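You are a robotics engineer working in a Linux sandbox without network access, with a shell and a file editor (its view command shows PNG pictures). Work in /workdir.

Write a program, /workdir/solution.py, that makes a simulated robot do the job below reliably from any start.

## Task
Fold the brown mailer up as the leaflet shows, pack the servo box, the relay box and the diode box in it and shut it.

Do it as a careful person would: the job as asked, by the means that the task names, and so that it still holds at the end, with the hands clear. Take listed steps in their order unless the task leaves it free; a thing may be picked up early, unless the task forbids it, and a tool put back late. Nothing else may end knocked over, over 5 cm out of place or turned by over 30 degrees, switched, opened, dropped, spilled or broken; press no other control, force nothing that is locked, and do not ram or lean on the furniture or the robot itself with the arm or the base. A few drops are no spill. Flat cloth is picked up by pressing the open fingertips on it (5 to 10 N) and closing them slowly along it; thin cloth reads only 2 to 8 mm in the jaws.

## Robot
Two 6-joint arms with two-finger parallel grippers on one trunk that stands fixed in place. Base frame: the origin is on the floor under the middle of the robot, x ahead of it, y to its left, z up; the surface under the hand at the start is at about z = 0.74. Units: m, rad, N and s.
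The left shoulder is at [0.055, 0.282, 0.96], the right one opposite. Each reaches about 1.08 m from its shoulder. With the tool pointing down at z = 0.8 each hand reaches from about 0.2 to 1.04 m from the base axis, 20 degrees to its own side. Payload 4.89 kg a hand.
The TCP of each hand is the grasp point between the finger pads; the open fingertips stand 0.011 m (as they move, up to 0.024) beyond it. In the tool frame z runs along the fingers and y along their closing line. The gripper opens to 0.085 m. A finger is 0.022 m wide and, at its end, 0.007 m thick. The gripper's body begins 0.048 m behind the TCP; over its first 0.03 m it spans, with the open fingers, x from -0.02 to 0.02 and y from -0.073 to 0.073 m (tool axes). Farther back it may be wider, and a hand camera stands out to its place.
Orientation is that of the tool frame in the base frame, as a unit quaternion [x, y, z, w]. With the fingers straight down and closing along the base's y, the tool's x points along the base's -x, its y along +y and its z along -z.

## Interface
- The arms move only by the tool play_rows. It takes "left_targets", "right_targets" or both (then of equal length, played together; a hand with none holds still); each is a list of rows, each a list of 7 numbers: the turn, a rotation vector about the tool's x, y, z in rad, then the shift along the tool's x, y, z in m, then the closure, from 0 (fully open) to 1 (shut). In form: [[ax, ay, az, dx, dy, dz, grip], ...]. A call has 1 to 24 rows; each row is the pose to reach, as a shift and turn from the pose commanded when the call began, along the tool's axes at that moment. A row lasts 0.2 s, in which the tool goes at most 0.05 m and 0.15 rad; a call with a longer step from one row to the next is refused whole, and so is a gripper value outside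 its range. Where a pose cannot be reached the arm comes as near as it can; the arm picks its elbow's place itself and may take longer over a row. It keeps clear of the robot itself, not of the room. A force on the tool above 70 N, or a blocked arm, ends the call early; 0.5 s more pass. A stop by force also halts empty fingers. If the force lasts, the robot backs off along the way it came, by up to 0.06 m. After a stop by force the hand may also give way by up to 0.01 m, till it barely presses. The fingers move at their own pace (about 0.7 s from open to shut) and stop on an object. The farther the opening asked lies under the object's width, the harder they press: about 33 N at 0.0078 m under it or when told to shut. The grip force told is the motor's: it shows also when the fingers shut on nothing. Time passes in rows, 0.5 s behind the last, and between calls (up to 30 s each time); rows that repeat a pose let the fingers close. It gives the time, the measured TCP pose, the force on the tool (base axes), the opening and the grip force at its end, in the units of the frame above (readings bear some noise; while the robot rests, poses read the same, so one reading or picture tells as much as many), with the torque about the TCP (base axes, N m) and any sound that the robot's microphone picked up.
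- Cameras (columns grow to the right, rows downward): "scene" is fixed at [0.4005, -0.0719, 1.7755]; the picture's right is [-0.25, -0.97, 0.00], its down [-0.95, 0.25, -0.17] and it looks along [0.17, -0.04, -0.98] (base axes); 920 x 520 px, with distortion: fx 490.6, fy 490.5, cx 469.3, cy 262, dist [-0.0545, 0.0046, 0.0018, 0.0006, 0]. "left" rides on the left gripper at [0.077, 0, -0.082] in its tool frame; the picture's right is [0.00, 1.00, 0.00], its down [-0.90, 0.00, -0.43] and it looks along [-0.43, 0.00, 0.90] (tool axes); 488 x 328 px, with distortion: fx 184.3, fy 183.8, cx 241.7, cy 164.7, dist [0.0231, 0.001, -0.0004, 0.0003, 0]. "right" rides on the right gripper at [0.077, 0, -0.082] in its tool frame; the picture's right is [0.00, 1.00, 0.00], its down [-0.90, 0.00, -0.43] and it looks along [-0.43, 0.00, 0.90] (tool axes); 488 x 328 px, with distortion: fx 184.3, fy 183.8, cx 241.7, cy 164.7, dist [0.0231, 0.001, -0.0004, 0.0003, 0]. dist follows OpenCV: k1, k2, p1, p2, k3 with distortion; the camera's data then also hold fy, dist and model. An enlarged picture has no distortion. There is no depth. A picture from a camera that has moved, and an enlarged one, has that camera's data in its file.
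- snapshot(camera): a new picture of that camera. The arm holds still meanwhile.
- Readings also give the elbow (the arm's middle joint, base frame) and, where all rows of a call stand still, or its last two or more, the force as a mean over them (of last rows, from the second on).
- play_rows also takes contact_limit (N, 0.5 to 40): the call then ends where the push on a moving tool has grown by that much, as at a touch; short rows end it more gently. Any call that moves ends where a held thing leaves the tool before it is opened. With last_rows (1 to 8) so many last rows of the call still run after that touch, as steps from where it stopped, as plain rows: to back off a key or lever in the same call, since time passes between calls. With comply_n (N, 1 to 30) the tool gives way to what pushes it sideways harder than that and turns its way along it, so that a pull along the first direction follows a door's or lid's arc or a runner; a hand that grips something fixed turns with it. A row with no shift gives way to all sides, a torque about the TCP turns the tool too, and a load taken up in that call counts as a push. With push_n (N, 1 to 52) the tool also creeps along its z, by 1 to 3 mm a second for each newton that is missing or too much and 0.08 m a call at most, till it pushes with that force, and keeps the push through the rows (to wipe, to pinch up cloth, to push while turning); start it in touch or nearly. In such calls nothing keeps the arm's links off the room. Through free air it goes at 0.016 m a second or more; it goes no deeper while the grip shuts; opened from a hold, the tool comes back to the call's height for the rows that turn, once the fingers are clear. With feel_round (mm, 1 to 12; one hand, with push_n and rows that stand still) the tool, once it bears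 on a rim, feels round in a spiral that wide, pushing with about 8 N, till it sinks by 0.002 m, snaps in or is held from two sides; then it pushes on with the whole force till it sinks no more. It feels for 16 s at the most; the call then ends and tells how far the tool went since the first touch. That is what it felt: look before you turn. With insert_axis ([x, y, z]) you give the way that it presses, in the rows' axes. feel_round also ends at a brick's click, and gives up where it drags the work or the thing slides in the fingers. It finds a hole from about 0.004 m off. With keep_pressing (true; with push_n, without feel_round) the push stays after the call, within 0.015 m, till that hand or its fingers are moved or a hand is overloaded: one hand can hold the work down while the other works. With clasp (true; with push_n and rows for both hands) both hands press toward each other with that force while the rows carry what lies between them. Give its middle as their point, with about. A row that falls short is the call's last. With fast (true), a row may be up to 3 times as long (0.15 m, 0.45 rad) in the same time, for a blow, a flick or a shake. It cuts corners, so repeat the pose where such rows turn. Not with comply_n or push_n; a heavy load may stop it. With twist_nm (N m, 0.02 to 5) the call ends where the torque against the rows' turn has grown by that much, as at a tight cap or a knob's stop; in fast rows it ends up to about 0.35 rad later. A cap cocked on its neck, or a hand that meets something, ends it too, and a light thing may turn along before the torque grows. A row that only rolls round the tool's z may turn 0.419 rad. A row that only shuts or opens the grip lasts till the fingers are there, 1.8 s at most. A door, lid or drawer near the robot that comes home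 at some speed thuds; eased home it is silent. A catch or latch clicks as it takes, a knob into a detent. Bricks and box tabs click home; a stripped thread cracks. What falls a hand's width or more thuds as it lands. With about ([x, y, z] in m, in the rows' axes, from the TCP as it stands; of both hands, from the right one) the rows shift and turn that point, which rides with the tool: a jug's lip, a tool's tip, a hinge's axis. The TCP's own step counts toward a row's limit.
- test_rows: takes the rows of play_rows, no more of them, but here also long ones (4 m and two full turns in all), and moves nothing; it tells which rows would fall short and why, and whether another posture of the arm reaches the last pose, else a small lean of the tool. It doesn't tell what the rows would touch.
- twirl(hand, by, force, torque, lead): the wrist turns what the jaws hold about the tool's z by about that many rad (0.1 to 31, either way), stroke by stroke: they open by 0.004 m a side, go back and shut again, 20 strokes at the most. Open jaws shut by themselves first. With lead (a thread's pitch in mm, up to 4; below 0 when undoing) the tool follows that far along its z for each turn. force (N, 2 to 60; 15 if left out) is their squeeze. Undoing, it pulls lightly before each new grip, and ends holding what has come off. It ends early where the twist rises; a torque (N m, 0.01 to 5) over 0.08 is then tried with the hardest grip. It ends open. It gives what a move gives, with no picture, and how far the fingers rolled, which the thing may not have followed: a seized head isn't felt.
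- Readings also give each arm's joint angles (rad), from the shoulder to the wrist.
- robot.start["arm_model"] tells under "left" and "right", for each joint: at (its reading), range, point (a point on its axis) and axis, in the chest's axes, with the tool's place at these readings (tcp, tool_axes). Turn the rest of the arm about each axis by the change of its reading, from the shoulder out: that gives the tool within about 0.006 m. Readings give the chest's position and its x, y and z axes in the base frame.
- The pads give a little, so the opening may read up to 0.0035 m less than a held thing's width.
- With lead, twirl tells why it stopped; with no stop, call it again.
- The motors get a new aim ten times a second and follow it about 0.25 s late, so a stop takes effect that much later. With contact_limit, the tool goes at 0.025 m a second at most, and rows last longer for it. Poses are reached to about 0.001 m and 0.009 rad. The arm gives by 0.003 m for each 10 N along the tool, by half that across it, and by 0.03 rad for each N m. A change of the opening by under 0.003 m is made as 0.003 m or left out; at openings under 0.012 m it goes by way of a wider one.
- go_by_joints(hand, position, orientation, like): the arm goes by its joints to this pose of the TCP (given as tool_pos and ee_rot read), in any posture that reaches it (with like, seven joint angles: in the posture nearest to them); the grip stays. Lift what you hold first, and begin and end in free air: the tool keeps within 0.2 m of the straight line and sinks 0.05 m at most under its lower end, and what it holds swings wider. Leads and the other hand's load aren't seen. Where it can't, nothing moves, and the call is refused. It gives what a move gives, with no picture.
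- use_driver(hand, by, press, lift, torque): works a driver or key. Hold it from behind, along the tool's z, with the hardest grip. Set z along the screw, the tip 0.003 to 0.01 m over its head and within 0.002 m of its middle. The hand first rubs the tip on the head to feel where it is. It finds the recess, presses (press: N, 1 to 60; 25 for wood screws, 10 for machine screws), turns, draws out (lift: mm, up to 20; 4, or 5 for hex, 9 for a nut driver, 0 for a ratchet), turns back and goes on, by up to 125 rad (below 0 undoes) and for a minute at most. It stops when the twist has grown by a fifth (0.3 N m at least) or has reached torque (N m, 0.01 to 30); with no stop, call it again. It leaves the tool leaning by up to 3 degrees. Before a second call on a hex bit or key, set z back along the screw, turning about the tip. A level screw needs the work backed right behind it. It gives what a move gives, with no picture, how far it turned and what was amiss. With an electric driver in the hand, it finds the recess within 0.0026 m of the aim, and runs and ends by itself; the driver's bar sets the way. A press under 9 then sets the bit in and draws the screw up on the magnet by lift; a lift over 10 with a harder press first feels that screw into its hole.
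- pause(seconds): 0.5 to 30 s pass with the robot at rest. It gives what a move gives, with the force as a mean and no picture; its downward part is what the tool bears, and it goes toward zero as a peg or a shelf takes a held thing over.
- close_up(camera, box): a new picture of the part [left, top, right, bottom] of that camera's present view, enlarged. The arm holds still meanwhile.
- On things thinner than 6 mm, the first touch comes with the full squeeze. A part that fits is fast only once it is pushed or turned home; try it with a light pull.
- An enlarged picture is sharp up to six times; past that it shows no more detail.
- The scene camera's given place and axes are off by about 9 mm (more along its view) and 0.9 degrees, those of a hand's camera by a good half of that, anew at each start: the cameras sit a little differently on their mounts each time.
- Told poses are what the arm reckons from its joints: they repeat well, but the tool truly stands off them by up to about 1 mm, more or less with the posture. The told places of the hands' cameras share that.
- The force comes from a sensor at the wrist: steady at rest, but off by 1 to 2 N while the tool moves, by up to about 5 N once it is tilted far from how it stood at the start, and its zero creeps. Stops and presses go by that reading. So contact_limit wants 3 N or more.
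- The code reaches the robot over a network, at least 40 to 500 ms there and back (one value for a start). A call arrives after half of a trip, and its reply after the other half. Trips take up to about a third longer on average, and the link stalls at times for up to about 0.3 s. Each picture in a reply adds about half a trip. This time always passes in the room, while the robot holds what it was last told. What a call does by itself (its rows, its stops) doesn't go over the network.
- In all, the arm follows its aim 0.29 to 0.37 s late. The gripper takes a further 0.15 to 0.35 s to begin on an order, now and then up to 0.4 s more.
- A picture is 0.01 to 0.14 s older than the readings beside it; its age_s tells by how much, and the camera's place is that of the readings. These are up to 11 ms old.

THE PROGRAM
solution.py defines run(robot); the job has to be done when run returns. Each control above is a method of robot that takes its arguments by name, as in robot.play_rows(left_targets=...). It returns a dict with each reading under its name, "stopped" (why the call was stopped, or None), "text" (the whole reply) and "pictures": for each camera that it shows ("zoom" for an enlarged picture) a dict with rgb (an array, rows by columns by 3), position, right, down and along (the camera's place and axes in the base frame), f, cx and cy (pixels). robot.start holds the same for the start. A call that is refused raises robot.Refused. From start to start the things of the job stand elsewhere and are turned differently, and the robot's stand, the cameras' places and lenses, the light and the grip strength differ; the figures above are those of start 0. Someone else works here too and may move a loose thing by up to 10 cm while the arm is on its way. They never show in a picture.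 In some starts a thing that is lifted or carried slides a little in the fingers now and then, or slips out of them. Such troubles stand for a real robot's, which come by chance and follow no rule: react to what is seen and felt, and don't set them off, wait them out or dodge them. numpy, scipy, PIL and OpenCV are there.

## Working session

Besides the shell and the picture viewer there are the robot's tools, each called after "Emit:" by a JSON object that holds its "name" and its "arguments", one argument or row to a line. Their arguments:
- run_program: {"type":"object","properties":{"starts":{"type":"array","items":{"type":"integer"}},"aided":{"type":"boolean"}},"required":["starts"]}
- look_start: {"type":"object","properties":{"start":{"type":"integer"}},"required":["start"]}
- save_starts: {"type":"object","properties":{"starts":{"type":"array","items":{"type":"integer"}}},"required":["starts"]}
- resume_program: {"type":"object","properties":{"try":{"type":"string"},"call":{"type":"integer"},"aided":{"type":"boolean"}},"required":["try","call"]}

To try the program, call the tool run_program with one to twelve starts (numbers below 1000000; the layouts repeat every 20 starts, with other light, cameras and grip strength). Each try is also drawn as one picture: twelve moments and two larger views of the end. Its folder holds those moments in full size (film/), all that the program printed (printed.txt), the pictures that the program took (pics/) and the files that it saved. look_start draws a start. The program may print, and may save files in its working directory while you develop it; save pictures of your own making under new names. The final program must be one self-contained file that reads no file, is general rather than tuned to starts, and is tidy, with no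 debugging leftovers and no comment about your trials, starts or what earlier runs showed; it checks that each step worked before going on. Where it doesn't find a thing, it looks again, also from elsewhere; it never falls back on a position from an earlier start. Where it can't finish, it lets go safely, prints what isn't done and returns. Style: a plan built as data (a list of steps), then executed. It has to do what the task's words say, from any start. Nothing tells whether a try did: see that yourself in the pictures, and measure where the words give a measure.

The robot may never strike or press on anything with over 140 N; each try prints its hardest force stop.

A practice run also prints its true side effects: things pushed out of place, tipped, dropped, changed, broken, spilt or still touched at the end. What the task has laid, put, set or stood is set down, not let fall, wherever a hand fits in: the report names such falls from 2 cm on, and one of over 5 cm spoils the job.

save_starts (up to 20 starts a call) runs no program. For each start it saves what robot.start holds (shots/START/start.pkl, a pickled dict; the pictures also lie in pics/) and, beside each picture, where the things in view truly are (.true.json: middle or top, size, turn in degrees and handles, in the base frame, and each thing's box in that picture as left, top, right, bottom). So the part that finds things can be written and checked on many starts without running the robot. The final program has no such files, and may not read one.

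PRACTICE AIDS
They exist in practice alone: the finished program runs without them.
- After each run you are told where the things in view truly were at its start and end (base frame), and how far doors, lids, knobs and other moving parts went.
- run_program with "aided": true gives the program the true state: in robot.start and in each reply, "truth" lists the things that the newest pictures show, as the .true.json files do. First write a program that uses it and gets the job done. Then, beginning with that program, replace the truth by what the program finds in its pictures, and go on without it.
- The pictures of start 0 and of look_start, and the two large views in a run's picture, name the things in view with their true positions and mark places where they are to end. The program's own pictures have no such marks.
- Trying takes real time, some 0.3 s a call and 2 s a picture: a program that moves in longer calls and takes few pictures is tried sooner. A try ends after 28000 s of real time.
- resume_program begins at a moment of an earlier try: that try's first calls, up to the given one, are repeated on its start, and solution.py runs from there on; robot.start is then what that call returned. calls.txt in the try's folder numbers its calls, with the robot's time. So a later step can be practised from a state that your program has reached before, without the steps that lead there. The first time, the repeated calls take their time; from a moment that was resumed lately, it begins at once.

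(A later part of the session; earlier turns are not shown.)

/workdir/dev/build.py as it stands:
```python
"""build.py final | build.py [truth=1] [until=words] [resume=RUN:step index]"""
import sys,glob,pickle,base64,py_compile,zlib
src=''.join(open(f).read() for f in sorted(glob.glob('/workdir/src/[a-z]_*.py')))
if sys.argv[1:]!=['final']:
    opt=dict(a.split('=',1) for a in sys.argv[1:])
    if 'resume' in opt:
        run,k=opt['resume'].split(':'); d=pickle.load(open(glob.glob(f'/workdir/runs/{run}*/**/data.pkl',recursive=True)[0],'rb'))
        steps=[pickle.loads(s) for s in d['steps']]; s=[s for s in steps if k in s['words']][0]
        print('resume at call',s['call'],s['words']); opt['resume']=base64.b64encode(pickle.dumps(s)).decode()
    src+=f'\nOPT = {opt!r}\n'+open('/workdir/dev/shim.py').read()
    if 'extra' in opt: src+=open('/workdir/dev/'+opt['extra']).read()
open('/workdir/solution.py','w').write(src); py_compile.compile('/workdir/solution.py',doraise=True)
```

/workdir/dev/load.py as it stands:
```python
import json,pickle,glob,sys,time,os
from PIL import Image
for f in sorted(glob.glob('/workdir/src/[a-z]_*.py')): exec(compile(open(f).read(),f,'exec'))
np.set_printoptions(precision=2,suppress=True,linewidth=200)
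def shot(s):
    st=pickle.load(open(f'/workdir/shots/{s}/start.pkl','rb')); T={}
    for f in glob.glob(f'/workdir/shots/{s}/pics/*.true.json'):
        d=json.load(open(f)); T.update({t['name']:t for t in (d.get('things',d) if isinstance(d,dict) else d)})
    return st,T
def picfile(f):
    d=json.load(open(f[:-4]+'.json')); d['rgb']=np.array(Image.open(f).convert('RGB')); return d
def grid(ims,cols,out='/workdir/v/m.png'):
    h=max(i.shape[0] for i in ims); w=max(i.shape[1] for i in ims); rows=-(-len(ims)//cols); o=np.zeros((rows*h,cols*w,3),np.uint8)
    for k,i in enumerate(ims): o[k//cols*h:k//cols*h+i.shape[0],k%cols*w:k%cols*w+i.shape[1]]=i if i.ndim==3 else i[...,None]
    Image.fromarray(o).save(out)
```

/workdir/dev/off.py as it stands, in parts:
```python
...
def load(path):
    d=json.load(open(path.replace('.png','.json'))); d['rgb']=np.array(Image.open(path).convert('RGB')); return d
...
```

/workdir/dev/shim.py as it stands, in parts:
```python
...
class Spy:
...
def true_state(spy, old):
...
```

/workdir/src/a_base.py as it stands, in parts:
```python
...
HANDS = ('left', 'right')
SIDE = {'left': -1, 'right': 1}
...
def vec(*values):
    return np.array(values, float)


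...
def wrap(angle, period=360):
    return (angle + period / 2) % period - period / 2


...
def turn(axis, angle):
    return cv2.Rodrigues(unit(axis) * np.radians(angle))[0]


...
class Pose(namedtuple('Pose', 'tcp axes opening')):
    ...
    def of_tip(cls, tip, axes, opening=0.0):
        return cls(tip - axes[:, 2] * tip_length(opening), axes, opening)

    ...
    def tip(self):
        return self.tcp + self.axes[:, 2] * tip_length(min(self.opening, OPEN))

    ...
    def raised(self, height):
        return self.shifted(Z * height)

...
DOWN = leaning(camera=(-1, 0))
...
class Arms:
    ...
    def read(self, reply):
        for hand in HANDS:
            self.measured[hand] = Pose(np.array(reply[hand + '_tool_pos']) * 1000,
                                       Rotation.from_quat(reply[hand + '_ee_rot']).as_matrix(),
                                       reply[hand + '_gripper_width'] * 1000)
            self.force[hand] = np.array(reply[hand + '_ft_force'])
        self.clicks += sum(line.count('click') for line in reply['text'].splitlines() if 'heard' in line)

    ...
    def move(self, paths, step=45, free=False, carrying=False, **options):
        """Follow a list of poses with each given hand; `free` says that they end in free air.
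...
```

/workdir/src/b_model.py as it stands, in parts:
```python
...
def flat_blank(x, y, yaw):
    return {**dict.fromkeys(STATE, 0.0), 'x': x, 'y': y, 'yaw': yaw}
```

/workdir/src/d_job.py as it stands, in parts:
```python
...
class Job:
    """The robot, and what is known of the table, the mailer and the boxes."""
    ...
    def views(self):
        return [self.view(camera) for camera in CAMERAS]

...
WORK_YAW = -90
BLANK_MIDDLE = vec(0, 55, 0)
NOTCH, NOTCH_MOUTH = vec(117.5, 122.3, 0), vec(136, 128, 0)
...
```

```bash
cd /workdir && grep -n "STEP 5" -A28 runs/036_start16/log.txt | cut -c1-200; echo; cut -c1-200 runs/035_start0/log.txt | tail -70
```

```text
63:STEP 5 call 54 t 71 slide the mailer to the work place
64- TRY 1
65-     55 75 l* [-135.7  129.1    8.6] w0.0 F[0.2 0.2 0.3] r* [133.9 127.7   9.1] w0.0 F[0.  0.4 0.5] 
66-     56 76 l* [-135.3  127.8   -0.2] w0.0 F[1.7 0.2 4.8] r* [135.7 128.1  -0.2] w0.0 F[ 1.  -0.7  6.5] 
67-     57 78 l* [-118.   122.6    1.3] w0.0 F[-0.5  0.9  1.1] r* [117.7 122.5   1.1] w0.0 F[1.1 0.6 1.6] 
68-     58 81 l* [-146.4  102.7    0.9] w0.0 F[0.2 0.4 1. ] r* [ 73.4 186.3   2.9] w0.0 F[ 2.2 -1.8  6.6] 
69-     59 83 l* [-146.    54.9    2.6] w0.0 F[0.4 3.7 6.1] r* [ 30.9 210.1   2.7] w0.0 F[ 5.3 -1.7 12. ] 
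70-     60 85 l* [-163.2   45.9   59.5] w0.0 F[0.4 0.3 0. ] r* [ 40.3 226.9  57.2] w0.0 F[ 0.4  0.3 -0.1] 
71-     61 87 l* [-249.6 -198.1  298.1] w85.2 F[0.4 0.2 0. ] r* [213.7 182.4 298.1] w85.2 F[0.  0.  0.4] 
72-  LOOK 64 blank (412.0,-52.9,-98.6)   | err -5.9,2.8,-0.8
73- TRY 2
74-     65 91 l* [-135.7  126.2    7.6] w0.0 F[-0.   0.2  0.2] r* [136.4 126.4   8.3] w0.0 F[0.2 0.6 0.6] 
75-     66 92 l* [-135.4  127.4    0.1] w0.0 F[ 0.5 -2.4  4.9] r* [136.3 128.1  -0.1] w0.0 F[ 0.6 -1.2  6.5] 
76-     67 94 l* [-117.6  122.3    1. ] w0.0 F[0.1 0.6 0.9] r* [117.7 122.8   0.1] w0.0 F[0.5 0.8 0. ] 
77-     68 96 l* [-127.8  102.3    1.3] w0.0 F[0.5 0.4 1.1] r* [101.8 148.3   2.6] w0.0 F[ 1.6 -1.4  4.1] 
78-     69 98 l* [-147.5  104.5   59.6] w0.0 F[-0.1  0.2  0.1] r* [118.8 158.4  60. ] w0.0 F[-0.2  0.4 -0.2] 
79-     70 100 l* [-344.8  -63.4  298.8] w85.2 F[0.2 0.2 0.3] r* [247.8  34.6 298.6] w85.2 F[0.2 0.  0.5] 
80-  LOOK 73 blank (408.4,-57.3,-90.5)   | err -5.8,2.7,-0.8
81-STEP 6 call 73 t 100 calibrate the cameras
82- TRY 1
83-     74 103 l* [-149.9   40.3  218.8] w85.2 F[0.4 0.  0.5] r* [150.3  40.3 220.5] w85.2 F[ 0.8  0.6 -0.1] 
84-     77 106 l* [-140.    70.5  120.1] w85.2 F[0.4 0.1 0.1] r* [139.2  70.3 119.8] w85.2 F[ 0.9  0.8 -0.2] 
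85-     80 108 l* [-165.7  -50.4  169.6] w85.2 F[ 0.9  0.2 -0.1] r* [164.5 -50.2 169.8] w85.2 F[ 0.7  1.  -0.3] 
86-  LOOK 83 calibrated (408.4,-57.3,-90.5)   | err 0.2,-0.5,-0.1
87-  mounts {'scene': array([-9.1,  8.5, -1.2,  2.5,  1.3, -3.2]), 'left': array([-7.2,  4.9, -4.4, -3. , -0.9,  2.8]), 'right': array([-8.1, -3.6,  0.6, -3.4,  2.6,  9.5])}
88-STEP 7 call 83 t 108 raise the front wall
89- TRY 1
90-     84 111 l* [15.5 24.9 12.5] w0.0 F[ 0.4  0.1 -0.8] r [160.7 -58.  169.9] w85.2 F[ 1.   1.1 -0.3] 
91-     85 112 l* [15.4 25.   5.5] w0.0 F[-3.  -6.1 23.7] r [160.5 -58.5 170.2] w85.2 F[ 0.6  1.2 -0.3] 

      49 78 l* [ 60.2 170.   12.1] w0.0 F[ 0.5 -0.1 -0.5] r* [-129.9   -0.5   12.8] w0.0 F[0.3 0.5 0.3] 
      50 79 l* [ 59.5 169.9   3.3] w0.0 F[0.3 0.3 3.1] r* [-130.     0.1    3.5] w0.0 F[ 0.7 -1.4  3.9] 
      51 80 l* [ 59.5 170.    3.1] w0.0 F[0.3 0.5 5.5] r* [-130.     0.1    3.2] w0.0 F[0.5 0.5 5.9] 
      52 83 l* [103.9  74.4   2.9] w0.0 F[-0.5  3.6  5.8] r* [-148.5   42.2    3.1] w0.0 F[ 0.7 -3.2  6.7] 
      53 85 l* [103.5  74.4 131.3] w0.0 F[ 0.3  0.5 -0.9] r* [-149.3   43.7  130.5] w0.0 F[ 0.4 -0.2 -0.9] 
      57 88 l* [ 60.  169.9  13. ] w0.0 F[ 0.5 -0.2 -0.3] r* [ -0.8 -59.3  12.2] w0.0 F[ 0.8 -0.1  0.6] 
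      58 89 l* [ 60.2 169.7   2.6] w0.0 F[-0.9  3.  13.4] r* [ -0.  -60.3   2.8] w0.0 F[-2.   1.3 12.9] 
      59 91 l* [ 60.2 169.7   2.6] w0.0 F[-0.9  2.7 13.3] r* [ -0.  -60.3   2.7] w0.0 F[-2.6  1.6 15.4] 
      60 93 l* [ 94.  128.5   3.7] w0.4 F[1.8 0.6 2. ] r* [-29.9 -74.6   3.6] w0.0 F[-0.1  0.5  1.1] ['stopped in row 7 (left hand): the force on the tool passed its limit at 70 N (the readings are fr
   STOP 60 stopped in row 7 (left hand): the force on the tool passed its limit at 70 N (the readings are from after the stop); the commanded pose is now the measured one
      61 94 l* [ 93.7 129.9 132.6] w0.0 F[ 0.1  0.3 -1.1] r* [-29.3 -74.1 133.1] w0.0 F[ 0.6  0.1 -0.2] 
      65 97 l* [ 59.8 169.5  12.5] w0.0 F[ 0.3  0.3 -0.2] r* [  0.1 -59.3  12.8] w0.0 F[-0.2 -0.6  0.5] 
      66 98 l* [ 60.9 170.1   3.4] w0.0 F[-0.3  0.6  3.7] r* [ -0.3 -60.7   3.2] w0.0 F[-1.   0.4  4.7] 
      67 100 l* [ 60.9 170.1   3.2] w0.0 F[-0.3  1.1  5.3] r* [ -0.3 -60.7   3.2] w0.0 F[-0.8  0.3  4.7] 
      68 101 l* [ 60.9 170.1   3.2] w0.0 F[-0.3  0.9  4.8] r* [ -0.3 -60.7   3.1] w0.0 F[-1.3  0.7  7.1] 
      69 106 l* [133.4  89.9   3.2] w0.0 F[-1.8  3.8  6.1] r* [-47.1 -66.2   3. ] w0.0 F[ 3.4 -1.1  6.6] 
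      70 107 l* [132.6  89.6 131.4] w0.0 F[ 0.3  0.4 -0.7] r* [-48.4 -65.4 129.9] w0.0 F[ 0.3  0.4 -0.4] 
      74 110 l* [ -0.5 189.7  12.5] w0.0 F[ 0.4 -0.3 -0.9] r* [  0.3 -60.2  12.5] w0.0 F[-0.1  0.3  0.5] 
      75 112 l* [  0.3 190.    3.7] w0.0 F[-0.4  0.8  1.9] r* [ -0.5 -59.9   3.9] w0.0 F[ 0.5  0.  -0.2] 
      76 113 l* [  0.3 190.    3.7] w0.0 F[0.3 0.8 2.1] r* [ -0.4 -59.9   3.4] w0.0 F[-0.1  0.3  3.5] 
      77 116 l* [106.6 157.7   3.5] w0.0 F[-1.5  2.   2.6] r* [-36.4 -47.7   3.2] w0.0 F[ 2.2 -1.4  4.7] 
      78 117 l* [107.  157.4 132.5] w0.0 F[ 0.6  0.3 -1.2] r* [-37.1 -47.1 131.6] w0.0 F[ 0.3  0.3 -0.1] 
      82 120 l* [  0.4 189.6  14.1] w0.0 F[-0.4 -0.3 -0.2] r* [  0.1 -59.7  14. ] w0.0 F[ 0.6 -0.6  1. ] 
      83 122 l* [ -0.2 189.7   5.6] w0.0 F[-0.8 -2.5  3.3] r* [  0.8 -59.9   5.6] w0.0 F[-0.  -0.5  5.7] 
      84 124 l* [  0.3 188.8   5.1] w0.0 F[-3.4 -2.4  7.9] r* [  0.8 -59.9   5.6] w0.0 F[ 0.3 -0.7  6.2] 
      85 125 l* [  0.3 188.9   5.2] w0.0 F[-3.  -2.6  5.6] r* [  0.8 -59.9   5.5] w0.0 F[-0.5 -0.9  8.8] 
      86 128 l* [106.3 159.3   5.5] w0.0 F[-4.5  0.2  7.7] r* [-36.  -45.8   5.3] w0.0 F[ 2.1 -1.9  5.1] 
      87 129 l* [106.1 158.6 133.1] w0.0 F[-0.8 -0.3 -0.9] r* [-36.6 -46.7 133.6] w0.0 F[ 0.4 -0.3 -0.1] 
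      91 132 l* [-60.2 170.   11.8] w0.0 F[ 0.2 -0.1  0. ] r* [  0.4 -59.8  10.8] w0.0 F[-0.2 -0.  -0.3] 
      92 135 l* [-60.2 170.1   2.5] w0.0 F[-1.8  0.9  8.5] r* [  0.1 -59.3   2.7] w0.0 F[-1.2  1.2  7.2] 
      93 136 l* [-60.3 170.1   2.7] w0.0 F[-0.4  0.2  3.6] r* [  0.1 -59.4   2.7] w0.0 F[-0.7  1.   5.3] 
      94 137 l* [-60.3 170.1   2.6] w0.0 F[-1.1  0.6  6. ] r* [  0.1 -59.4   2.7] w0.0 F[-1.1  1.3  5.1] 
      95 141 l* [ 42.2 180.9   2.6] w0.0 F[-3.  -0.2  8. ] r* [-40.8 -43.    2.8] w0.0 F[ 2.6 -1.   4.9] 
      96 143 l* [ 41.7 180.5 130.4] w0.0 F[-0.2 -0.2 -0.4] r* [-41.  -43.1 130.5] w0.0 F[-0.   0.4 -0.4] 
      100 146 l* [-60.1 169.9  13.9] w0.0 F[ 0.3  1.2 -1.4] r* [ -0.3 -60.4  14.4] w0.0 F[0.9 0.7 0.3] 
      101 148 l* [-59.5 170.    4.8] w0.0 F[-0.6  1.3  2.4] r* [ -0.3 -59.4   4.8] w0.0 F[-0.2  1.5  2.9] 
      102 149 l* [-59.5 170.4   4.4] w0.0 F[-1.   2.2  3.6] r* [ -0.3 -59.4   4.5] w0.0 F[-0.5  1.4  4.7] 
      103 150 l* [-59.5 170.4   4.4] w0.0 F[-0.8  2.1  3.4] r* [ -0.3 -59.6   4.2] w0.0 F[-1.1  0.9  7.7] 
      104 153 l* [ 39.4 178.3   4.2] w0.0 F[-3.8  3.2  4.7] r* [-42.8 -46.4   4.3] w0.0 F[ 2.5 -1.6  6.5] 
      105 154 l* [ 40.  178.  132.4] w0.0 F[-0.1  1.2 -2.3] r* [-43.8 -44.9 131.8] w0.0 F[ 0.6  1.5 -0.4] 
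      109 158 l* [-59.3 169.6  14. ] w0.0 F[ 0.1  0.9 -0.6] r* [130.8   0.1  13.2] w0.0 F[-0.7 -0.6  0.2] 
      110 159 l* [-59.3 169.4   5.3] w0.0 F[1.8 1.6 3.1] r* [129.7  -0.1   4.6] w0.0 F[-1.2 -1.4  4.6] 
      111 160 l* [-59.4 169.4   5.1] w0.0 F[-1.2  0.9  6.3] r* [129.7  -0.1   4.6] w0.0 F[-1.  -1.3  5.2] 
      112 163 l* [ 29.  179.9   4.8] w0.0 F[-4.5  1.   7.9] r* [ 88.4 -68.    4.2] w0.0 F[1.9 1.8 6.3] 
      113 165 l* [ 30.1 179.1 131.9] w0.0 F[ 0.3  0.6 -0.6] r* [ 87.1 -68.4 132. ] w0.0 F[-0.2 -0.1 -0.5] 
      117 168 l* [-60.1 169.8  14.1] w0.0 F[ 0.2 -0.8  0.4] r* [130.7   0.3  14.3] w0.0 F[0.9 0.4 0.5] 
      118 170 l* [-60.2 169.6   4.6] w0.0 F[-3.  -2.2 13. ] r* [130.4  -0.    5.2] w0.0 F[ 0.  -1.8 10.8] 
      119 171 l* [-60.1 169.7   4.6] w0.0 F[-3.6 -2.  15.7] r* [130.4  -0.    5.1] w0.0 F[-0.5 -2.9 16.1] 
      120 175 l* [ 10.6 187.1   4.8] w0.0 F[-7.2 -2.  15.1] r* [ 71.8 -58.4   5.4] w0.0 F[ 7.4  4.8 17.5] 
      121 178 l* [ 10.4 186.8 129.2] w0.0 F[ 0.1 -1.2 -0.5] r* [ 68.7 -61.5 127.6] w0.0 F[ 0.7 -0.2  0.1] 
      125 181 l* [-129.9    0.4   13.8] w0.0 F[-0.4 -0.5 -1. ] r* [129.7  -0.4  13.4] w0.0 F[0.5 0.6 0.4] 
      126 184 l* [-130.5    0.2    4.6] w0.0 F[-6.1 -2.7 21.8] r* [129.9   0.1   4.8] w0.0 F[ 1.4 -3.5 22.1] 
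      127 185 l* [-130.5    0.3    4.6] w0.0 F[-6.5 -3.  24.7] r* [130.    0.2   4.8] w0.0 F[ 1.3 -4.3 25.2] 
      128 188 l* [-142.8   80.5    4.3] w0.0 F[  3.8 -10.1  21.5] r* [ 70.  -62.5   5. ] w0.0 F[ 8.6  7.7 25.2] 
      129 190 l* [-145.7   82.   125.8] w0.0 F[-0.2 -0.3 -1.6] r* [ 67.7 -67.1 124.5] w0.0 F[ 0.6  0.2 -0.4] 
      133 193 l* [-129.5    0.7   11.6] w50.3 F[-0.   0.3  0. ] r* [130.    0.9  11.4] w50.3 F[ 0.3 -0.6  0.8] 
      134 195 l* [-129.7   -0.6    2.5] w50.7 F[-0.4 -1.7  7.6] r* [130.    0.5   2.5] w50.7 F[1.8 1.1 7.9] 
      135 198 l* [-138.2   80.7    2.5] w50.0 F[-0.4 -3.5  9.5] r* [ 74.5 -65.9   2.5] w48.8 F[3.8 3.9 9.4] 
      136 200 l* [-138.2   80.9   97.9] w49.2 F[ 0.2 -0.4 -0.4] r* [ 74.4 -67.8  98.4] w50.7 F[ 0.9 -0.1 -0.7] ['stopped in row 3 (left hand): the held thing left the tool; the commanded pose is now t
   STOP 136 stopped in row 3 (left hand): the held thing left the tool; the commanded pose is now the measured one
      137 201 l* [-138.3   81.5  129.6] w49.2 F[ 0.2 -0.4 -0.5] r* [ 74.7 -67.7 129.4] w50.7 F[ 0.6 -0.6 -0.2] 
      141 204 l* [-129.8    0.8   13.3] w0.0 F[ 0.7 -0.4  0.1] r* [ 59.7 169.6  14.8] w0.0 F[0.1 0.9 0.1] 
      142 206 l* [-130.8   -0.2    5.3] w0.0 F[ 0.3 -1.6  5.4] r* [ 59.9 169.7   5.8] w0.0 F[0.5 0.1 3.7] 
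      143 207 l* [-130.8   -0.2    5.3] w0.0 F[ 0.3 -1.6  5. ] r* [ 59.9 169.7   5.7] w0.0 F[ 0.7 -0.1  4.9] 
      144 209 l* [-137.4   77.8    5.1] w0.0 F[ 0.3 -3.8  8.1] r* [116.1 109.3   5.7] w0.0 F[-1.8  3.4  5.1] 
      145 210 l* [-137.1   78.   133.1] w0.0 F[ 1.1 -0.4 -0.3] r* [116.5 108.2 133.2] w0.0 F[-0.1  0.8 -0.1] 
```

```bash
cd /workdir && grep -n "STEP 6" -A200 runs/036_start16/log.txt | cut -c1-210
```

```text
81:STEP 6 call 73 t 100 calibrate the cameras
82- TRY 1
83-     74 103 l* [-149.9   40.3  218.8] w85.2 F[0.4 0.  0.5] r* [150.3  40.3 220.5] w85.2 F[ 0.8  0.6 -0.1] 
84-     77 106 l* [-140.    70.5  120.1] w85.2 F[0.4 0.1 0.1] r* [139.2  70.3 119.8] w85.2 F[ 0.9  0.8 -0.2] 
85-     80 108 l* [-165.7  -50.4  169.6] w85.2 F[ 0.9  0.2 -0.1] r* [164.5 -50.2 169.8] w85.2 F[ 0.7  1.  -0.3] 
86-  LOOK 83 calibrated (408.4,-57.3,-90.5)   | err 0.2,-0.5,-0.1
87-  mounts {'scene': array([-9.1,  8.5, -1.2,  2.5,  1.3, -3.2]), 'left': array([-7.2,  4.9, -4.4, -3. , -0.9,  2.8]), 'right': array([-8.1, -3.6,  0.6, -3.4,  2.6,  9.5])}
88-STEP 7 call 83 t 108 raise the front wall
89- TRY 1
90-     84 111 l* [15.5 24.9 12.5] w0.0 F[ 0.4  0.1 -0.8] r [160.7 -58.  169.9] w85.2 F[ 1.   1.1 -0.3] 
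91-     85 112 l* [15.4 25.   5.5] w0.0 F[-3.  -6.1 23.7] r [160.5 -58.5 170.2] w85.2 F[ 0.6  1.2 -0.3] 
92-     86 113 r* [164.9 -50.7 170.6] w85.2 F[ 0.3  0.7 -0.3] l [15.4 25.   5.5] w0.0 F[-2.5 -6.4 25. ] 
93-  LOOK 89 look (408.9,-57.5,-90.6)   | err -0.5,-0.5,-0.1
94-     90 116 r* [  25.9 -130.4    4.7] w0.0 F[0.  0.  0.4] l [15.8 24.8  5.5] w0.0 F[-2.2 -6.1 25.8] 
95-     91 117 r* [  24.7 -130.4   -0.1] w0.0 F[1.1 0.2 3.3] l [15.8 24.8  5.5] w0.0 F[-2.2 -5.9 25.1] 
96-     92 119 r* [  25.4 -121.1   -0.1] w0.0 F[  1.5 -10.6   2.8] l [16.4 26.7  5.4] w0.0 F[-1.7 -0.8 26. ] 
97-     93 122 r* [ 25.4 -91.8  51. ] w0.0 F[ 2.  -7.5  5.6] l [16.5 27.2  5.4] w0.0 F[-0.8  1.4 25.4] 
98-     94 124 r* [ 45.6 -42.8  43.9] w0.0 F[-1.1 -2.5  2.4] l [16.5 27.2  5.4] w0.0 F[ 0.5  0.9 25.4] 
99-     95 127 r* [  46.1 -115.1  100. ] w0.0 F[0.3 0.5 0. ] l [16.5 27.2  5.4] w0.0 F[-0.6  0.6 25.5] 
100-     96 129 r* [164.6 -50.3 170.1] w85.2 F[ 0.1  1.  -0.4] l [16.5 27.2  5.4] w0.0 F[-0.8  1.1 25.3] 
101-  LOOK 99 look (411.0,-58.0,-90.4) FW=58  | err -0.3,-0.6,-0.1
102-STEP 8 call 99 t 129 break the back crease
103- TRY 1
104-     100 131 l* [16.1 22.  54.2] w0.0 F[ 1.   0.2 -1.2] r [164.2 -52.8 170.2] w85.2 F[ 0.4  1.  -0.5] 
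105-     101 132 l* [-4.7 82.3 12.2] w0.0 F[ 1.   0.1 -0.9] r [164.4 -52.7 170.1] w85.2 F[ 0.6  1.  -0.4] 
106-     102 134 l* [-4.8 82.2  4.8] w0.0 F[-1.8 -5.4 22. ] r [164.  -53.1 170.4] w85.2 F[ 0.5  1.1 -0.3] 
107-     103 135 r* [165.  -50.1 170.5] w85.2 F[ 0.8  1.3 -0.2] l [-4.8 82.2  4.8] w0.0 F[-1.7 -4.9 20.2] 
108-  LOOK 106 look (410.0,-57.6,-90.5) FW=58  | err -0.3,-0.9,-0.0
109-     107 138 r* [ 39.8 -61.5  35.3] w69.6 F[0.4 0.5 0.6] l [-4.5 83.3  4.8] w0.0 F[-0.7 -4.5 19.8] 
110-     108 141 r* [ 39.9 -53.9  35.3] w2.8 F[ 0.4 -0.8  1. ] l [-4.5 83.4  4.8] w0.0 F[-1.1 -4.8 19.8] 
111-     109 146 r* [ 41.  -31.4  85.2] w3.2 F[ 3.3  1.6 -0.5] l [-4.4 84.3  4.9] w0.0 F[-0.6 -1.5 18.9] 
112-     110 147 l* [-4.1 83.1 56.7] w0.0 F[ 0.6  0.8 -1.2] r [ 39.6 -32.3  85.1] w2.8 F[-0.7  0.7  0.5] 
113-     111 150 l* [-169.6   -0.3  109.7] w85.2 F[ 1.7  0.2 -0.1] r [ 39.7 -32.3  85.1] w2.8 F[-0.   0.7  0.2] 
114-     112 152 r* [ 39.1 -53.1  37.2] w2.8 F[0.3 0.1 0.9] l [-169.5   -0.4  109.7] w85.2 F[ 1.2  0.2 -0.3] 
115-  LOOK 115 look (411.0,-57.3,-90.7) FW=89 BW=18 tilt 1 | err 0.3,-0.7,-0.1 FW-13
116-     116 154 l* [-145.4   -0.2   11.3] w85.2 F[ 0.8  0.9 -0.4] r [ 39.6 -53.8  37.2] w2.8 F[0.1 0.6 0.8] 
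117-     117 155 l* [-145.3    0.2    7.2] w85.6 F[ 4.9 -4.2 24.1] r [ 39.7 -53.9  37. ] w2.8 F[-1.   1.  -0.3] 
118-     118 157 r* [ 40.2 -54.7  44.9] w70.0 F[0.5 0.3 0.1] l [-145.3    0.3    7.2] w85.6 F[ 5.3 -4.2 24. ] 
119-     119 158 r* [ 40.1 -54.8 124.8] w70.0 F[0.3 0.  0. ] l [-145.3    0.4    7.2] w85.6 F[ 4.6 -3.4 23.3] 
120-     120 160 r* [164.8 -49.2 170. ] w85.2 F[ 0.9  1.2 -0.2] l [-145.3    0.5    7.2] w85.6 F[ 4.8 -3.4 23.7] 
121-  LOOK 123 look (411.0,-57.2,-90.7) FW=58 BW=18  | err -0.1,-0.8,-0.1 FW+31
122-STEP 9 call 123 t 160 raise the back wall
123- TRY 1
124-     124 165 r* [-18.8 282.6  46.3] w0.0 F[0.4 0.6 0.3] l [-145.3    0.3    7.2] w86.0 F[ 4.6 -3.  23.8] 
125-     125 166 r* [-19.3 269.1  46.7] w0.0 F[1.1 6.3 1.2] l [-145.4    0.3    7.2] w86.0 F[ 4.4 -3.2 24.2] 
126-     126 171 r* [-19.9 -77.2 123.6] w0.0 F[0.5 0.7 1.2] l [-145.5    0.4    7.2] w86.0 F[ 2.2 -0.9 23.3] 
127-     127 176 r* [159.5  80.8 250.9] w0.0 F[0.3 0.3 0. ] l [-145.4    0.6    7.3] w86.0 F[ 1.7 -1.5 26.4] 
128-     128 178 r* [165.5 -50.2 169.6] w84.8 F[ 0.8  1.7 -0.5] l [-145.4    0.6    7.3] w86.0 F[ 1.8 -1.4 27.3] 
129-  LOOK 131 look (411.0,-57.0,-90.8) FW=58 BW=62  | err -0.3,-0.7,-0.2 RWT-5 RIW-4
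130-STEP 10 call 131 t 178 set the back wall upright
131- TRY 1
132-     132 181 r* [68.7 90.3 24. ] w0.0 F[-1.5  2.3  1.7] l [-145.2    0.6    7.3] w86.0 F[ 2.7 -0.5 23.5] 
133-     133 185 r* [35.6 30.8 35.8] w0.0 F[0.6 3.4 1.2] l [-145.2    0.6    7.3] w86.0 F[ 1.9 -0.8 23.9] 
134-     134 186 r* [35.5 27.1 29.7] w0.0 F[-1.2  4.  14.9] l [-145.2    0.6    7.3] w86.0 F[ 2.5 -0.6 23.6] 
135-     135 188 r* [35.3 26.1 25. ] w0.0 F[-1.   4.4 26.5] l [-145.2    0.6    7.3] w86.0 F[ 2.7 -0.6 25.6] 
136-     136 189 r* [35.5 25.7 21.6] w0.0 F[-0.1  3.4 34.5] l [-145.2    0.6    7.3] w86.0 F[ 2.2 -0.6 26.1] 
137-     137 190 r* [35.4 25.8 19.1] w0.0 F[-0.2  1.9 37.1] l [-145.2    0.6    7.3] w86.0 F[ 3.  -0.5 25.4] 
138-     138 191 r* [35.4 24.4 16.5] w0.0 F[-0.1 -0.5 37.3] l [-145.2    0.5    7.3] w86.0 F[ 2.9 -0.5 25.3] 
139-     139 196 r* [199.7  60.4 130.8] w0.0 F[0.1 1.3 0.1] l [-145.3    0.7    7.3] w86.0 F[ 1.6 -1.1 26.6] 
140-     140 198 r* [165.1 -50.1 168.9] w85.2 F[ 0.7  1.5 -0.5] l [-145.3    0.7    7.3] w86.0 F[ 2.5 -0.9 26.3] 
141-  LOOK 143 look (411.0,-57.1,-90.8) FW=58 BW=88 LBE=-26  | err 0.2,-0.5,-0.1 LBE+25
142-STEP 11 call 143 t 198 set the front wall upright
143- TRY 1
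144-     144 201 r* [  29.2 -121.1   32.8] w0.0 F[-0.   0.6  0.4] l [-145.3    0.8    7.3] w86.0 F[ 2.4 -1.  26.4] 
145-     145 204 r* [ 30.9 -28.4  37.7] w0.0 F[ 0.4 -3.2  1.2] l [-145.4    1.     7.3] w86.0 F[ 2.2 -0.7 26. ] 
146-     146 206 r* [ 30.1 -19.1  31.5] w0.0 F[ 1.4 -8.7 12.1] l [-145.5    1.5    7.2] w86.0 F[ 2.5  1.2 25.1] 
147-     147 207 r* [ 30.2 -16.5  27.5] w0.0 F[ 3.2 -8.2 21.9] l [-145.5    1.4    7.2] w86.0 F[ 2.5  1.2 24.9] 
148-     148 208 r* [ 30.1 -14.6  24.5] w0.0 F[ 4.  -8.4 26.1] l [-145.5    1.4    7.2] w86.0 F[ 2.8  1.2 24.6] 
149-     149 209 r* [ 30.2 -13.   21.6] w0.0 F[ 4.7 -3.4 27.8] l [-145.5    1.4    7.2] w86.0 F[ 2.5  1.  25.3] 
150-     150 210 r* [ 30.  -10.7  16.4] w0.0 F[ 2.   4.2 21.9] l [-145.5    1.4    7.2] w86.0 F[ 2.6  0.9 25.5] 
151-     151 213 r* [ 30.9 -84.7  99.6] w0.0 F[ 0.6  0.8 -0.4] l [-145.5    1.5    7.2] w86.0 F[ 2.4  0.9 25.7] 
152-     152 215 r* [164.2 -49.8 170.3] w85.2 F[ 0.3  0.8 -0.3] l [-145.5    1.5    7.2] w86.0 F[ 1.7  0.6 25.7] 
153-  LOOK 155 look (415.0,-56.3,-89.6) FW=90 BW=87 LFE=-33 LBE=-26 RFE=-33  | err -0.5,-0.8,-0.2 LFE+32 RFE+32
154-STEP 12 call 155 t 215 fold the right back ear in
155- TRY 1
156-     156 219 r* [ 95.6 102.3  18.5] w0.0 F[0.8 2.5 0.3] l [-144.7    0.5    7.2] w86.0 F[ 2.7  1.  25.1] 
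157-     157 225 r* [50.  28.3 15.1] w0.0 F[ 1.8  1.1 -0.1] l [-144.7    0.4    7.2] w86.0 F[ 2.3  0.3 25.5] 
158-     158 226 r* [48.  33.5 15.3] w0.0 F[ 0.7  0.9 -0.1] l [-144.7    0.4    7.2] w86.0 F[ 2.2  0.3 25.6] 
159-     159 229 r* [155.6  29.5  59.2] w0.0 F[ 0.5  2.4 -0.1] l [-144.7    0.4    7.2] w86.0 F[ 2.2  0.8 25.5] 
160-     160 231 r* [164.5 -49.  170.2] w85.2 F[ 0.5  1.2 -0.5] l [-144.7    0.4    7.2] w86.0 F[ 2.1  0.6 25.4] 
161-  LOOK 163 look (414.3,-56.3,-89.8) FW=90 BW=78 LFE=-33 LBE=-26 RFE=-33  | err 0.0,-0.6,-0.2
162- TRY 2
163-     164 235 r* [ 94.4 101.4  17.7] w0.0 F[ 0.7  2.6 -0.2] l [-144.8    0.5    7.1] w86.0 F[ 1.8  0.1 26.1] 
164-     165 240 r* [50.8 28.2 14.6] w0.0 F[ 1.2  0.9 -0.6] l [-144.8    0.4    7.1] w86.0 F[ 2.  -0.2 26.1] 
165-     166 241 r* [48.5 33.2 15.1] w0.0 F[ 1.4  1.3 -0.3] l [-144.8    0.4    7.1] w86.0 F[ 1.9  0.1 25.5] 
166-     167 244 r* [156.4  29.9  58.7] w0.0 F[ 0.9  2.2 -0.1] l [-144.8    0.4    7.1] w86.0 F[ 2.   0.6 25.7] 
167-     168 246 r* [164.4 -49.9 170.5] w85.2 F[ 0.4  1.7 -0.3] l [-144.8    0.4    7.1] w86.0 F[ 2.4  0.2 25.4] 
168-  LOOK 171 look (414.0,-56.2,-90.0) FW=90 BW=76 LFE=-33 LBE=-26 RFE=-33  | err 0.0,-0.8,-0.1
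169- TRY 3
170-     172 250 r* [ 95.4 103.   18.4] w0.0 F[0.6 2.5 0.1] l [-144.6    0.2    7.1] w86.0 F[ 2.5  0.3 25.4] 
171-     173 256 r* [50.7 27.7 15. ] w0.0 F[ 1.4  1.  -0.3] l [-144.6    0.2    7.1] w86.0 F[ 1.7  0.2 25.4] 
172-     174 257 r* [48.5 33.3 15.4] w0.0 F[ 1.5  1.2 -0.1] l [-144.6    0.2    7.1] w86.0 F[ 1.9  0.2 25.7] 
173-     175 260 r* [155.7  29.8  59.1] w0.0 F[ 0.5  2.8 -0.2] l [-144.6    0.2    7.1] w86.0 F[ 2.  -0.  25.5] 
174-     176 262 r* [165.8 -50.2 169.9] w85.2 F[0.5 1.5 0. ] l [-144.6    0.2    7.1] w86.0 F[ 1.8  0.5 25.2] 
175-  LOOK 179 look (414.0,-56.2,-90.0) FW=90 BW=76 LFE=-33 LBE=-26 RFE=-33  | err 0.1,-0.8,-0.1
176-FAILED fold the right back ear in
177-     180 263 l* [-144.6    0.2    7.1] w86.0 F[ 1.9  0.3 25.7] r [165.9 -49.8 169.7] w85.2 F[0.5 1.  0. ] 
178-     181 264 l* [-144.2   -1.2  121.2] w85.2 F[ 1.4  0.8 -0.5] r [165.7 -49.8 169.7] w85.2 F[0.5 1.6 0. ] 
179-     182 265 r* [165.8 -49.7 169.7] w85.2 F[ 0.7  1.4 -0.2] l [-144.1   -1.1  121.4] w85.2 F[ 1.4  0.8 -0.4] 
180-     183 266 r* [165.8 -49.8 189.7] w85.2 F[ 0.5  1.7 -0.6] l [-144.1   -1.   121.3] w85.2 F[ 1.1  0.6 -0.8] 
181-END 183 266.3
```

```bash
cd /workdir && for r in 034_start0 034_start12 034_start16; do echo == $r; grep -n "STOP.*70 N" -B4 -A1 runs/$r/log.txt | cut -c1-190 | head -40; done; cat dev/x1.py | head -50
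```

```text
== 034_start0
59-      49 78 l* [ 98.2 164.8  11.3] w0.0 F[ 0.4 -0.   0. ] r* [  1.2 -84.1  12.1] w0.0 F[0.4 0.3 0.6] 
60-      50 80 l* [100.3 164.5   3.7] w0.0 F[ 0.4 -0.2  0. ] r* [ -0.  -84.7   3.6] w0.0 F[1.1 0.4 1.9] 
61-      51 81 l* [100.2 164.5   3.1] w0.0 F[-0.   1.   6.6] r* [ -0.1 -84.8   3.1] w0.0 F[-0.5  0.8  6.5] 
62-      52 85 l* [145.8 -18.4   4.1] w1.1 F[ 0.4  0.  -0.1] r* [-114.8  -78.9    4.4] w0.0 F[ 0.5 -0.2  0. ] ['stopped in row 15 (left hand): the force on the tool passed its limit at 70 N 
63:   STOP 52 stopped in row 15 (left hand): the force on the tool passed its limit at 70 N (the readings are from after the stop); the commanded pose is now the measured one
64-      53 86 l* [145.7 -18.2   4.3] w15.9 F[-0.1  0.   2.1] r [-114.2  -78.8    3.7] w0.0 F[ 0.3 -0.1  0.4] 
--
70-      58 94 l* [100.1 164.6   2.5] w0.0 F[ 0.4  0.3 -0.6] r* [  0.1 -85.1   3.4] w0.0 F[-0.1  1.3  4. ] 
71-      59 96 l* [100.1 164.8   0.7] w0.0 F[0.4 0.3 0.5] r* [  0.1 -85.1   3.3] w0.0 F[0.1 0.6 5.7] 
72-      60 97 l* [100.  164.8   0.6] w0.0 F[-0.2  1.4  7.9] r* [  0.1 -85.1   3.3] w0.0 F[0.  0.6 5.5] 
73-      61 99 l* [134.4  93.9   0.7] w0.0 F[-1.6  1.6  3.3] r* [-54.8 -95.1   3.6] w0.0 F[-0.9  1.   2.8] ['stopped in row 8 (left hand): the force on the tool passed its limit at 70 N (the
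74:   STOP 61 stopped in row 8 (left hand): the force on the tool passed its limit at 70 N (the readings are from after the stop); the commanded pose is now the measured one
75-      62 102 l* [134.3  93.8   0.9] w15.2 F[0.2 0.3 2.8] r [-53.9 -95.    3.5] w0.0 F[0.2 0.2 0.3] 
--
81-      67 109 l* [ 99.9 164.7   3.3] w0.0 F[ 0.6  0.4 -0.1] r* [ -0.  -84.8   3.3] w0.0 F[-0.1  0.8  3.1] 
82-      68 111 l* [ 99.8 164.9   0.5] w0.0 F[ 0.4 -0.   0. ] r* [ -0.  -84.8   3.1] w0.0 F[-0.4  0.9  5.9] 
83-      69 112 l* [ 99.8 164.9   0.4] w0.0 F[-0.1  1.1  5.1] r* [ -0.  -84.8   3.1] w0.0 F[-0.5  0.9  5.7] 
84-      70 113 l* [110.6 145.5   1.1] w0.4 F[ 0.5  0.5 -0.4] r* [-15.9 -89.3   4. ] w0.0 F[0.2 0.1 0.4] ['stopped in row 5 (left hand): the force on the tool passed its limit at 70 N (the r
85:   STOP 70 stopped in row 5 (left hand): the force on the tool passed its limit at 70 N (the readings are from after the stop); the commanded pose is now the measured one
86-      71 115 l* [110.8 145.4   0.6] w15.5 F[-0.1  0.8  3.2] r [-15.5 -88.9   3.8] w0.0 F[ 0.4 -0.5  0.7] 
--
92-      76 122 l* [ 99.8 164.8   2.6] w0.0 F[ 0.4  0.3 -1. ] r* [  0.4 -84.2   3.4] w0.0 F[0.  0.1 3.8] 
93-      77 124 l* [ 99.7 164.8   0.8] w0.0 F[0.2 0.1 2. ] r* [  0.4 -84.2   3.4] w0.0 F[0.  0.4 3.6] 
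94-      78 125 l* [ 99.7 164.8   0.7] w0.0 F[-0.1  0.6  5.2] r* [  0.4 -84.2   3.2] w0.0 F[-0.7  0.8  6.7] 
95-      79 126 l* [112.4 143.2   0.6] w0.0 F[1.5 1.6 2. ] r* [-17.3 -89.2   3.6] w0.0 F[ 0.3 -0.4  0.7] ['stopped in row 5 (left hand): the force on the tool passed its limit at 70 N (the r
96:   STOP 79 stopped in row 5 (left hand): the force on the tool passed its limit at 70 N (the readings are from after the stop); the commanded pose is now the measured one
97-      80 128 l* [111.9 142.3   1.7] w14.8 F[-0.7 -0.   1.8] r [-17.1 -88.9   3.6] w0.0 F[-0.4 -0.3  0.3] 
--
102-      84 134 l* [100.  165.   11.5] w0.0 F[ 0.1  0.2 -0.8] r* [  0.4 -85.6  10.4] w0.0 F[ 0.4 -0.9  0.5] 
103-      85 136 l* [100.1 165.    2.6] w0.0 F[ 0.4  0.3 -0.6] r* [ -0.2 -84.4   3.5] w0.0 F[0.5 0.5 2.4] 
104-      86 137 l* [100.1 164.8   0.8] w0.0 F[-0.   1.   2.6] r* [ -0.2 -84.4   3.2] w0.0 F[0.5 0.2 4.5] 
105-      87 139 l* [109.2 147.5   1.2] w10.0 F[ 0.4 -0.7  0.8] r* [-14.3 -88.9   3.8] w0.0 F[ 0.5 -0.2 -0.1] ['stopped in row 5 (left hand): the force on the tool passed its limit at 70 N (
106:   STOP 87 stopped in row 5 (left hand): the force on the tool passed its limit at 70 N (the readings are from after the stop); the commanded pose is now the measured one
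107-      88 140 l* [109.6 147.5   1.1] w25.5 F[-0.1  0.8  3. ] r [-13.4 -88.8   3.9] w0.0 F[ 0.3 -0.5  0.3] 
--
113-      93 148 l* [100.3 165.    2.9] w0.0 F[ 0.1  0.1 -0.5] r* [  0.2 -84.5   3.7] w0.0 F[-0.4  0.5  2.5] 
114-      94 149 l* [100.4 165.    0.5] w0.0 F[ 0.3 -0.1  1.6] r* [  0.1 -84.6   3.6] w0.0 F[-0.6  0.6  4.7] 
115-      95 150 l* [100.4 165.    0.4] w0.0 F[-0.   0.4  5.2] r* [  0.1 -84.6   3.5] w0.0 F[-1.1  1.   7. ] 
116-      96 152 l* [110.4 146.5   0.6] w0.0 F[-1.6  0.9  2.2] r* [-14.6 -88.6   4.3] w0.0 F[ 0.6 -0.7  0.1] ['stopped in row 5 (left hand): the force on the tool passed its limit at 70 N (t
117:   STOP 96 stopped in row 5 (left hand): the force on the tool passed its limit at 70 N (the readings are from after the stop); the commanded pose is now the measured one
== 034_start12
== 034_start16

def trial(job, swing, shift, force, step, mode, opening=0):
    start = job.origin + job.axes @ BLANK_MIDDLE; y0 = job.state['yaw']
    def where(point, part):
        return start + vec(*shift, 0) * part + turn(Z, y0 + swing * part) @ (vec(*point, 0) - BLANK_MIDDLE)
    pts = max(product(((0,-60),(0,190),(130,0),(-130,0),(60,170),(-60,170)), repeat=2), key=lambda pq: min(min((where(pq[0], f) - where(pq[1], f))[1], 260) for f in (0, .5, 1)) - .3 * np.linalg.norm(np.mean(pq, 0) - (0, 55)))
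    points = dict(zip(HANDS, pts)); height = dict.fromkeys(HANDS, CARD)
    def axes(hand):
        d = unit(where(points[hand], 1) - where(points[hand], 0))
        if mode == 'old': return leaning(0, -12 * SIDE[hand], (-1, 0))
        if mode == 'flat': return leaning(0, 0, (-1, 0))
        if mode == 'drag': return leaning(15 * d[0], 15 * d[1] - 4 * SIDE[hand], (-1, 0))
        if mode == 'push': return leaning(-12 * d[0], -12 * d[1] - 4 * SIDE[hand], (-1, 0))
        if mode == 'face': return leaning(0, -30 * SIDE[hand], (-1, 0))
    def through(*st):
        return {h: [Pose.of_tip(where(points[h], p) + Z * (height[h] + l + abs(axes(h)[2, :2]) @ (11, 7 + opening / 2)), axes(h), opening) for p, l in st] for h in HANDS}
    job.arms.move(through((0, 100), (0, 8)), free=True); idle = dict(job.arms.force)
    for h in HANDS: height[h] -= .4 * force
    for _ in range(3):
        job.arms.move(through((0, 0), (0, 0)), step=5)
        lack = {h: force - (job.arms.force[h] - idle[h])[2] for h in HANDS}
        if max(map(abs, lack.values())) < 1.5: break
        for h in HANDS: height[h] -= .42 * lack[h]
    note = ''
    try:
        job.arms.move(through(*((p, 0) for p in np.linspace(0, 1, 5))), step=step); note = f"{job.arms.force['left']} {job.arms.force['right']}"
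    except Trouble as e: note = str(e)[:60]
    job.arms.move({h: [job.arms.aim[h].raised(130)] for h in HANDS}, free=True)
    job.views(); job.state = true_state(job.robot, job.state)[0]
    print(mode, force, step, opening, pts, 'turn %.2f' % (wrap(job.state['yaw'] - y0) / swing), 'mid', (job.origin + job.axes @ BLANK_MIDDLE - start)[:2], 'of', np.array(shift), note)

def run(robot):
    spy = Spy(robot, 48); job = Job(spy); spy.job = job; job.state = flat_blank(499.7, 3, 59.6)
    for force, step, mode, op in ((6, 20, 'old', 0), (15, 20, 'old', 0), (6, 6, 'old', 0), (3, 20, 'old', 0), (6, 20, 'drag', 0), (6, 20, 'flat', 0), (6, 20, 'face', 0), (6, 20, 'push', 0), (15, 8, 'drag', 0), (25, 15, 'drag', 0), (8, 15, 'flat', 50), (6, 40, 'drag', 0)):
        mid = (job.origin + job.axes @ BLANK_MIDDLE)[:2]
        trial(job, -35, np.clip(vec(520, 0) - mid, -30, 30), force, step, mode, op)
```

```bash
cd /workdir && ls runs/036_start16/pics | tail -30 | tr '\n' ' '; cat dev/mont.py; python3 - <<'E'
exec(open('dev/load.py').read())
ims=[np.array(Image.open(f'runs/036_start16/pics/{n}.png').convert('RGB')) for n in ['162_left','163_right']]
sc=np.array(Image.open('runs/036_start16/pics/161_scene.png').convert('RGB'))
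ims=[cv2.resize(i,None,fx=1.5,fy=1.5) for i in ims]
grid(ims+[cv2.resize(sc[130:376,290:656],None,fx=2,fy=2)],2)
E
```

```text
164_scene.json 164_scene.png 165_left.json 165_left.png 166_right.json 166_right.png 177_scene.json 177_scene.png 178_left.json 178_left.png 179_right.json 179_right.png 186_scene.json 186_scene.png 187_left.json 187_left.png 188_right.json 188_right.png 195_scene.json 195_scene.png 196_left.json 196_left.png 197_right.json 197_right.png 204_scene.json 204_scene.png 205_left.json 205_left.png 206_right.json 206_right.png import sys,glob
from PIL import Image, ImageDraw
# usage: mont.py out cols scale files...
out,cols,sc=sys.argv[1],int(sys.argv[2]),float(sys.argv[3])
fs=sys.argv[4:]
ims=[Image.open(f).convert('RGB') for f in fs]
w=int(max(i.size[0] for i in ims)*sc); h=int(max(i.size[1] for i in ims)*sc)
W=Image.new('RGB',(w*cols,h*((len(ims)+cols-1)//cols)))
for k,(f,i) in enumerate(zip(fs,ims)):
    s=min(w/i.size[0],h/i.size[1]); i=i.resize((int(i.size[0]*s),int(i.size[1]*s)),Image.LANCZOS)
    ImageDraw.Draw(i).text((4,4),f.split('/')[-1],fill=(255,255,0))
    W.paste(i,((k%cols)*w,(k//cols)*h))
W.save(out)Traceback (most recent call last):
  File "<stdin>", line 2, in <module>
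    fp = builtins.open(filename, "rb")
FileNotFoundError: [Errno 2] No such file or directory: 'runs/036_start16/pics/162_left.png'
```

```bash
cd /workdir && ls runs/036_start16 runs/036_start16/pics | tr '\n' ' ' | sed 's/[0-9]*_[a-z]*.json//g' | tr -s ' '; echo; sed -n 1,12p runs/036_start16/calls.txt | cut -c1-160; tail -25 runs/036_start16/calls.txt | cut -c1-120; cat runs/036_start16/pics/204_scene.json | head -c 900
```

```text
runs/036_start16: calls.txt data.pkl film film.png log.txt pics printed.txt solution.py runs/036_start16/pics: 000_left.png 000_right.png 000_scene.png 002_scene.png 003_left.png 004_right.png 008_right.png 010_right.png 021_right.png 023_right.png 026_right.png 037_right.png 040_right.png 042_right.png 061_right.png 063_scene.png 064_left.png 065_right.png 075_scene.png 076_left.png 077_right.png 086_scene.png 087_left.png 088_right.png 090_left.png 091_right.png 094_left.png 095_right.png 097_left.png 098_right.png 099_scene.png 103_scene.png 104_left.png 105_right.png 115_scene.png 116_left.png 117_right.png 122_scene.png 123_left.png 124_right.png 132_scene.png 133_left.png 134_right.png 141_scene.png 142_left.png 143_right.png 150_scene.png 151_left.png 152_right.png 164_scene.png 165_left.png 166_right.png 177_scene.png 178_left.png 179_right.png 186_scene.png 187_left.png 188_right.png 195_scene.png 196_left.png 197_right.png 204_scene.png 205_left.png 206_right.png 
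1 2.1 s play_rows
2 2.2 s snapshot
3 2.4 s snapshot
4 2.5 s snapshot
5 5.4 s play_rows
6 7.8 s play_rows
7 7.8 s snapshot
8 9.0 s play_rows
9 9.1 s snapshot
10 10.8 s play_rows
11 12.4 s play_rows
12 14.6 s play_rows
159 228.6 s play_rows
160 230.7 s play_rows
161 230.8 s snapshot
162 230.9 s snapshot
163 231.0 s snapshot
164 234.7 s play_rows
165 240.3 s play_rows
166 241.4 s play_rows
167 244.2 s play_rows
168 246.2 s play_rows
169 246.3 s snapshot
170 246.4 s snapshot
171 246.5 s snapshot
172 250.2 s play_rows
173 255.8 s play_rows
174 256.9 s play_rows
175 259.7 s play_rows
176 261.6 s play_rows
177 261.7 s snapshot
178 261.8 s snapshot
179 261.9 s snapshot
180 263.1 s play_rows
181 264.4 s play_rows
182 265.3 s play_rows
183 266.3 s play_rows
{"position": [0.0612, -0.0945, 1.9866], "right": [-0.0888, -0.9961, 0.0], "down": [-0.9284, 0.0827, -0.3623], "along": [0.3608, -0.0322, -0.9321], "f": 668.9, "cx": 469.3, "cy": 262.0, "fy": 668.7, "dist": [-0.0545, 0.0046, 0.0018, 0.0006, 0], "model": "radial", "age_s": 0.085}
```

```bash
cd /workdir && cat >> dev/load.py <<'E'
import re as _re
def run_pics(run):
    """call number -> picture file"""
    d=f'/workdir/runs/{run}'
    calls=[int(l.split()[0]) for l in open(d+'/calls.txt') if l.split()[-1] in('snapshot','close_up')]
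    fs=sorted((f for f in glob.glob(d+'/pics/*.png') if not os.path.basename(f).startswith('000')),key=lambda f:int(os.path.basename(f).split('_')[0]))
    return dict(zip(calls[len(calls)-len(fs):],fs))
E
python3 - <<'E'
exec(open('dev/load.py').read())
P=run_pics('036_start16')
ims=[np.array(Image.open(P[n]).convert('RGB')) for n in [162,163]]
sc=np.array(Image.open(P[161]).convert('RGB'))
ims=[cv2.resize(i,None,fx=1.5,fy=1.5) for i in ims]
grid(ims+[cv2.resize(sc[130:376,290:656],None,fx=2,fy=2)],2)
E
cat > dev/x1.py <<'E'

def trial(job, swing, shift, force, step):
    start = job.origin + job.axes @ BLANK_MIDDLE; y0 = job.state['yaw']; goal = start + vec(*shift, 0)
    swapped = abs(wrap(y0 + swing / 2 - WORK_YAW)) > 90
    def steer(stations, **options):
        paths = {hand: [] for hand in HANDS}
        for hand, (point, lift, middle, angle) in product(HANDS, stations):
            arm = point * (-SIDE[hand] if swapped else SIDE[hand], 1, 1) - BLANK_MIDDLE
            paths[hand].append(Pose.of_tip(middle + turn(Z, y0 + angle) @ arm + Z * lift, DOWN))
        job.arms.move(paths, **options)
    steer([(NOTCH_MOUTH, 120, start, 0), (NOTCH_MOUTH, 8, start, 0)], free=True)
    steer([(NOTCH_MOUTH, -1.5, start, 0)], step=4)
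    note = ''
    try:
        st = [(NOTCH, -1.5, start + (goal - start) * f, swing * f) for f in np.linspace(0, 1, 8)]
        if force:
            z = np.mean([job.tip(h)[2] for h in HANDS]) - 1
            for s in [st[:1]] + [st[1:4], st[4:]]:
                z = np.mean([job.tip(h)[2] for h in HANDS])
                steer([(p, z, m, a) for p, _, m, a in s], step=step if len(s) > 1 else 4, push_n=force)
        else:
            steer(st[:1], step=4); steer(st[1:4], step=step); steer(st[4:], step=step)
        note = f"{job.arms.force['left']} {job.arms.force['right']} z {job.tip('left')[2]:.1f} {job.tip('right')[2]:.1f}"
    except Trouble as e: note = str(e)[:60]
    job.arms.move({h: [job.arms.aim[h].raised(130)] for h in HANDS}, free=True)
    job.views(); job.state = true_state(job.robot, job.state)[0]
    print(force, step, 'turn %.2f' % (wrap(job.state['yaw'] - y0) / swing), 'mid', (job.origin + job.axes @ BLANK_MIDDLE - start)[:2], 'of', np.array(shift), note)

def run(robot):
    spy = Spy(robot, 49); job = Job(spy); spy.job = job; job.state = flat_blank(499.7, 3, 59.6)
    for k, (force, step) in enumerate(((0, 6), (4, 6), (0, 12), (4, 12), (7, 8), (3, 8), (0, 20), (5, 20))):
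        mid = (job.origin + job.axes @ BLANK_MIDDLE)[:2]
        trial(job, 50 if job.state['yaw'] < 85 else -50, np.clip(vec(480 + 60 * (k % 2), 0) - mid, -60, 60), force, step)
E
python3 dev/build.py truth=1 extra=x1.py
```

```text
(no output)
```

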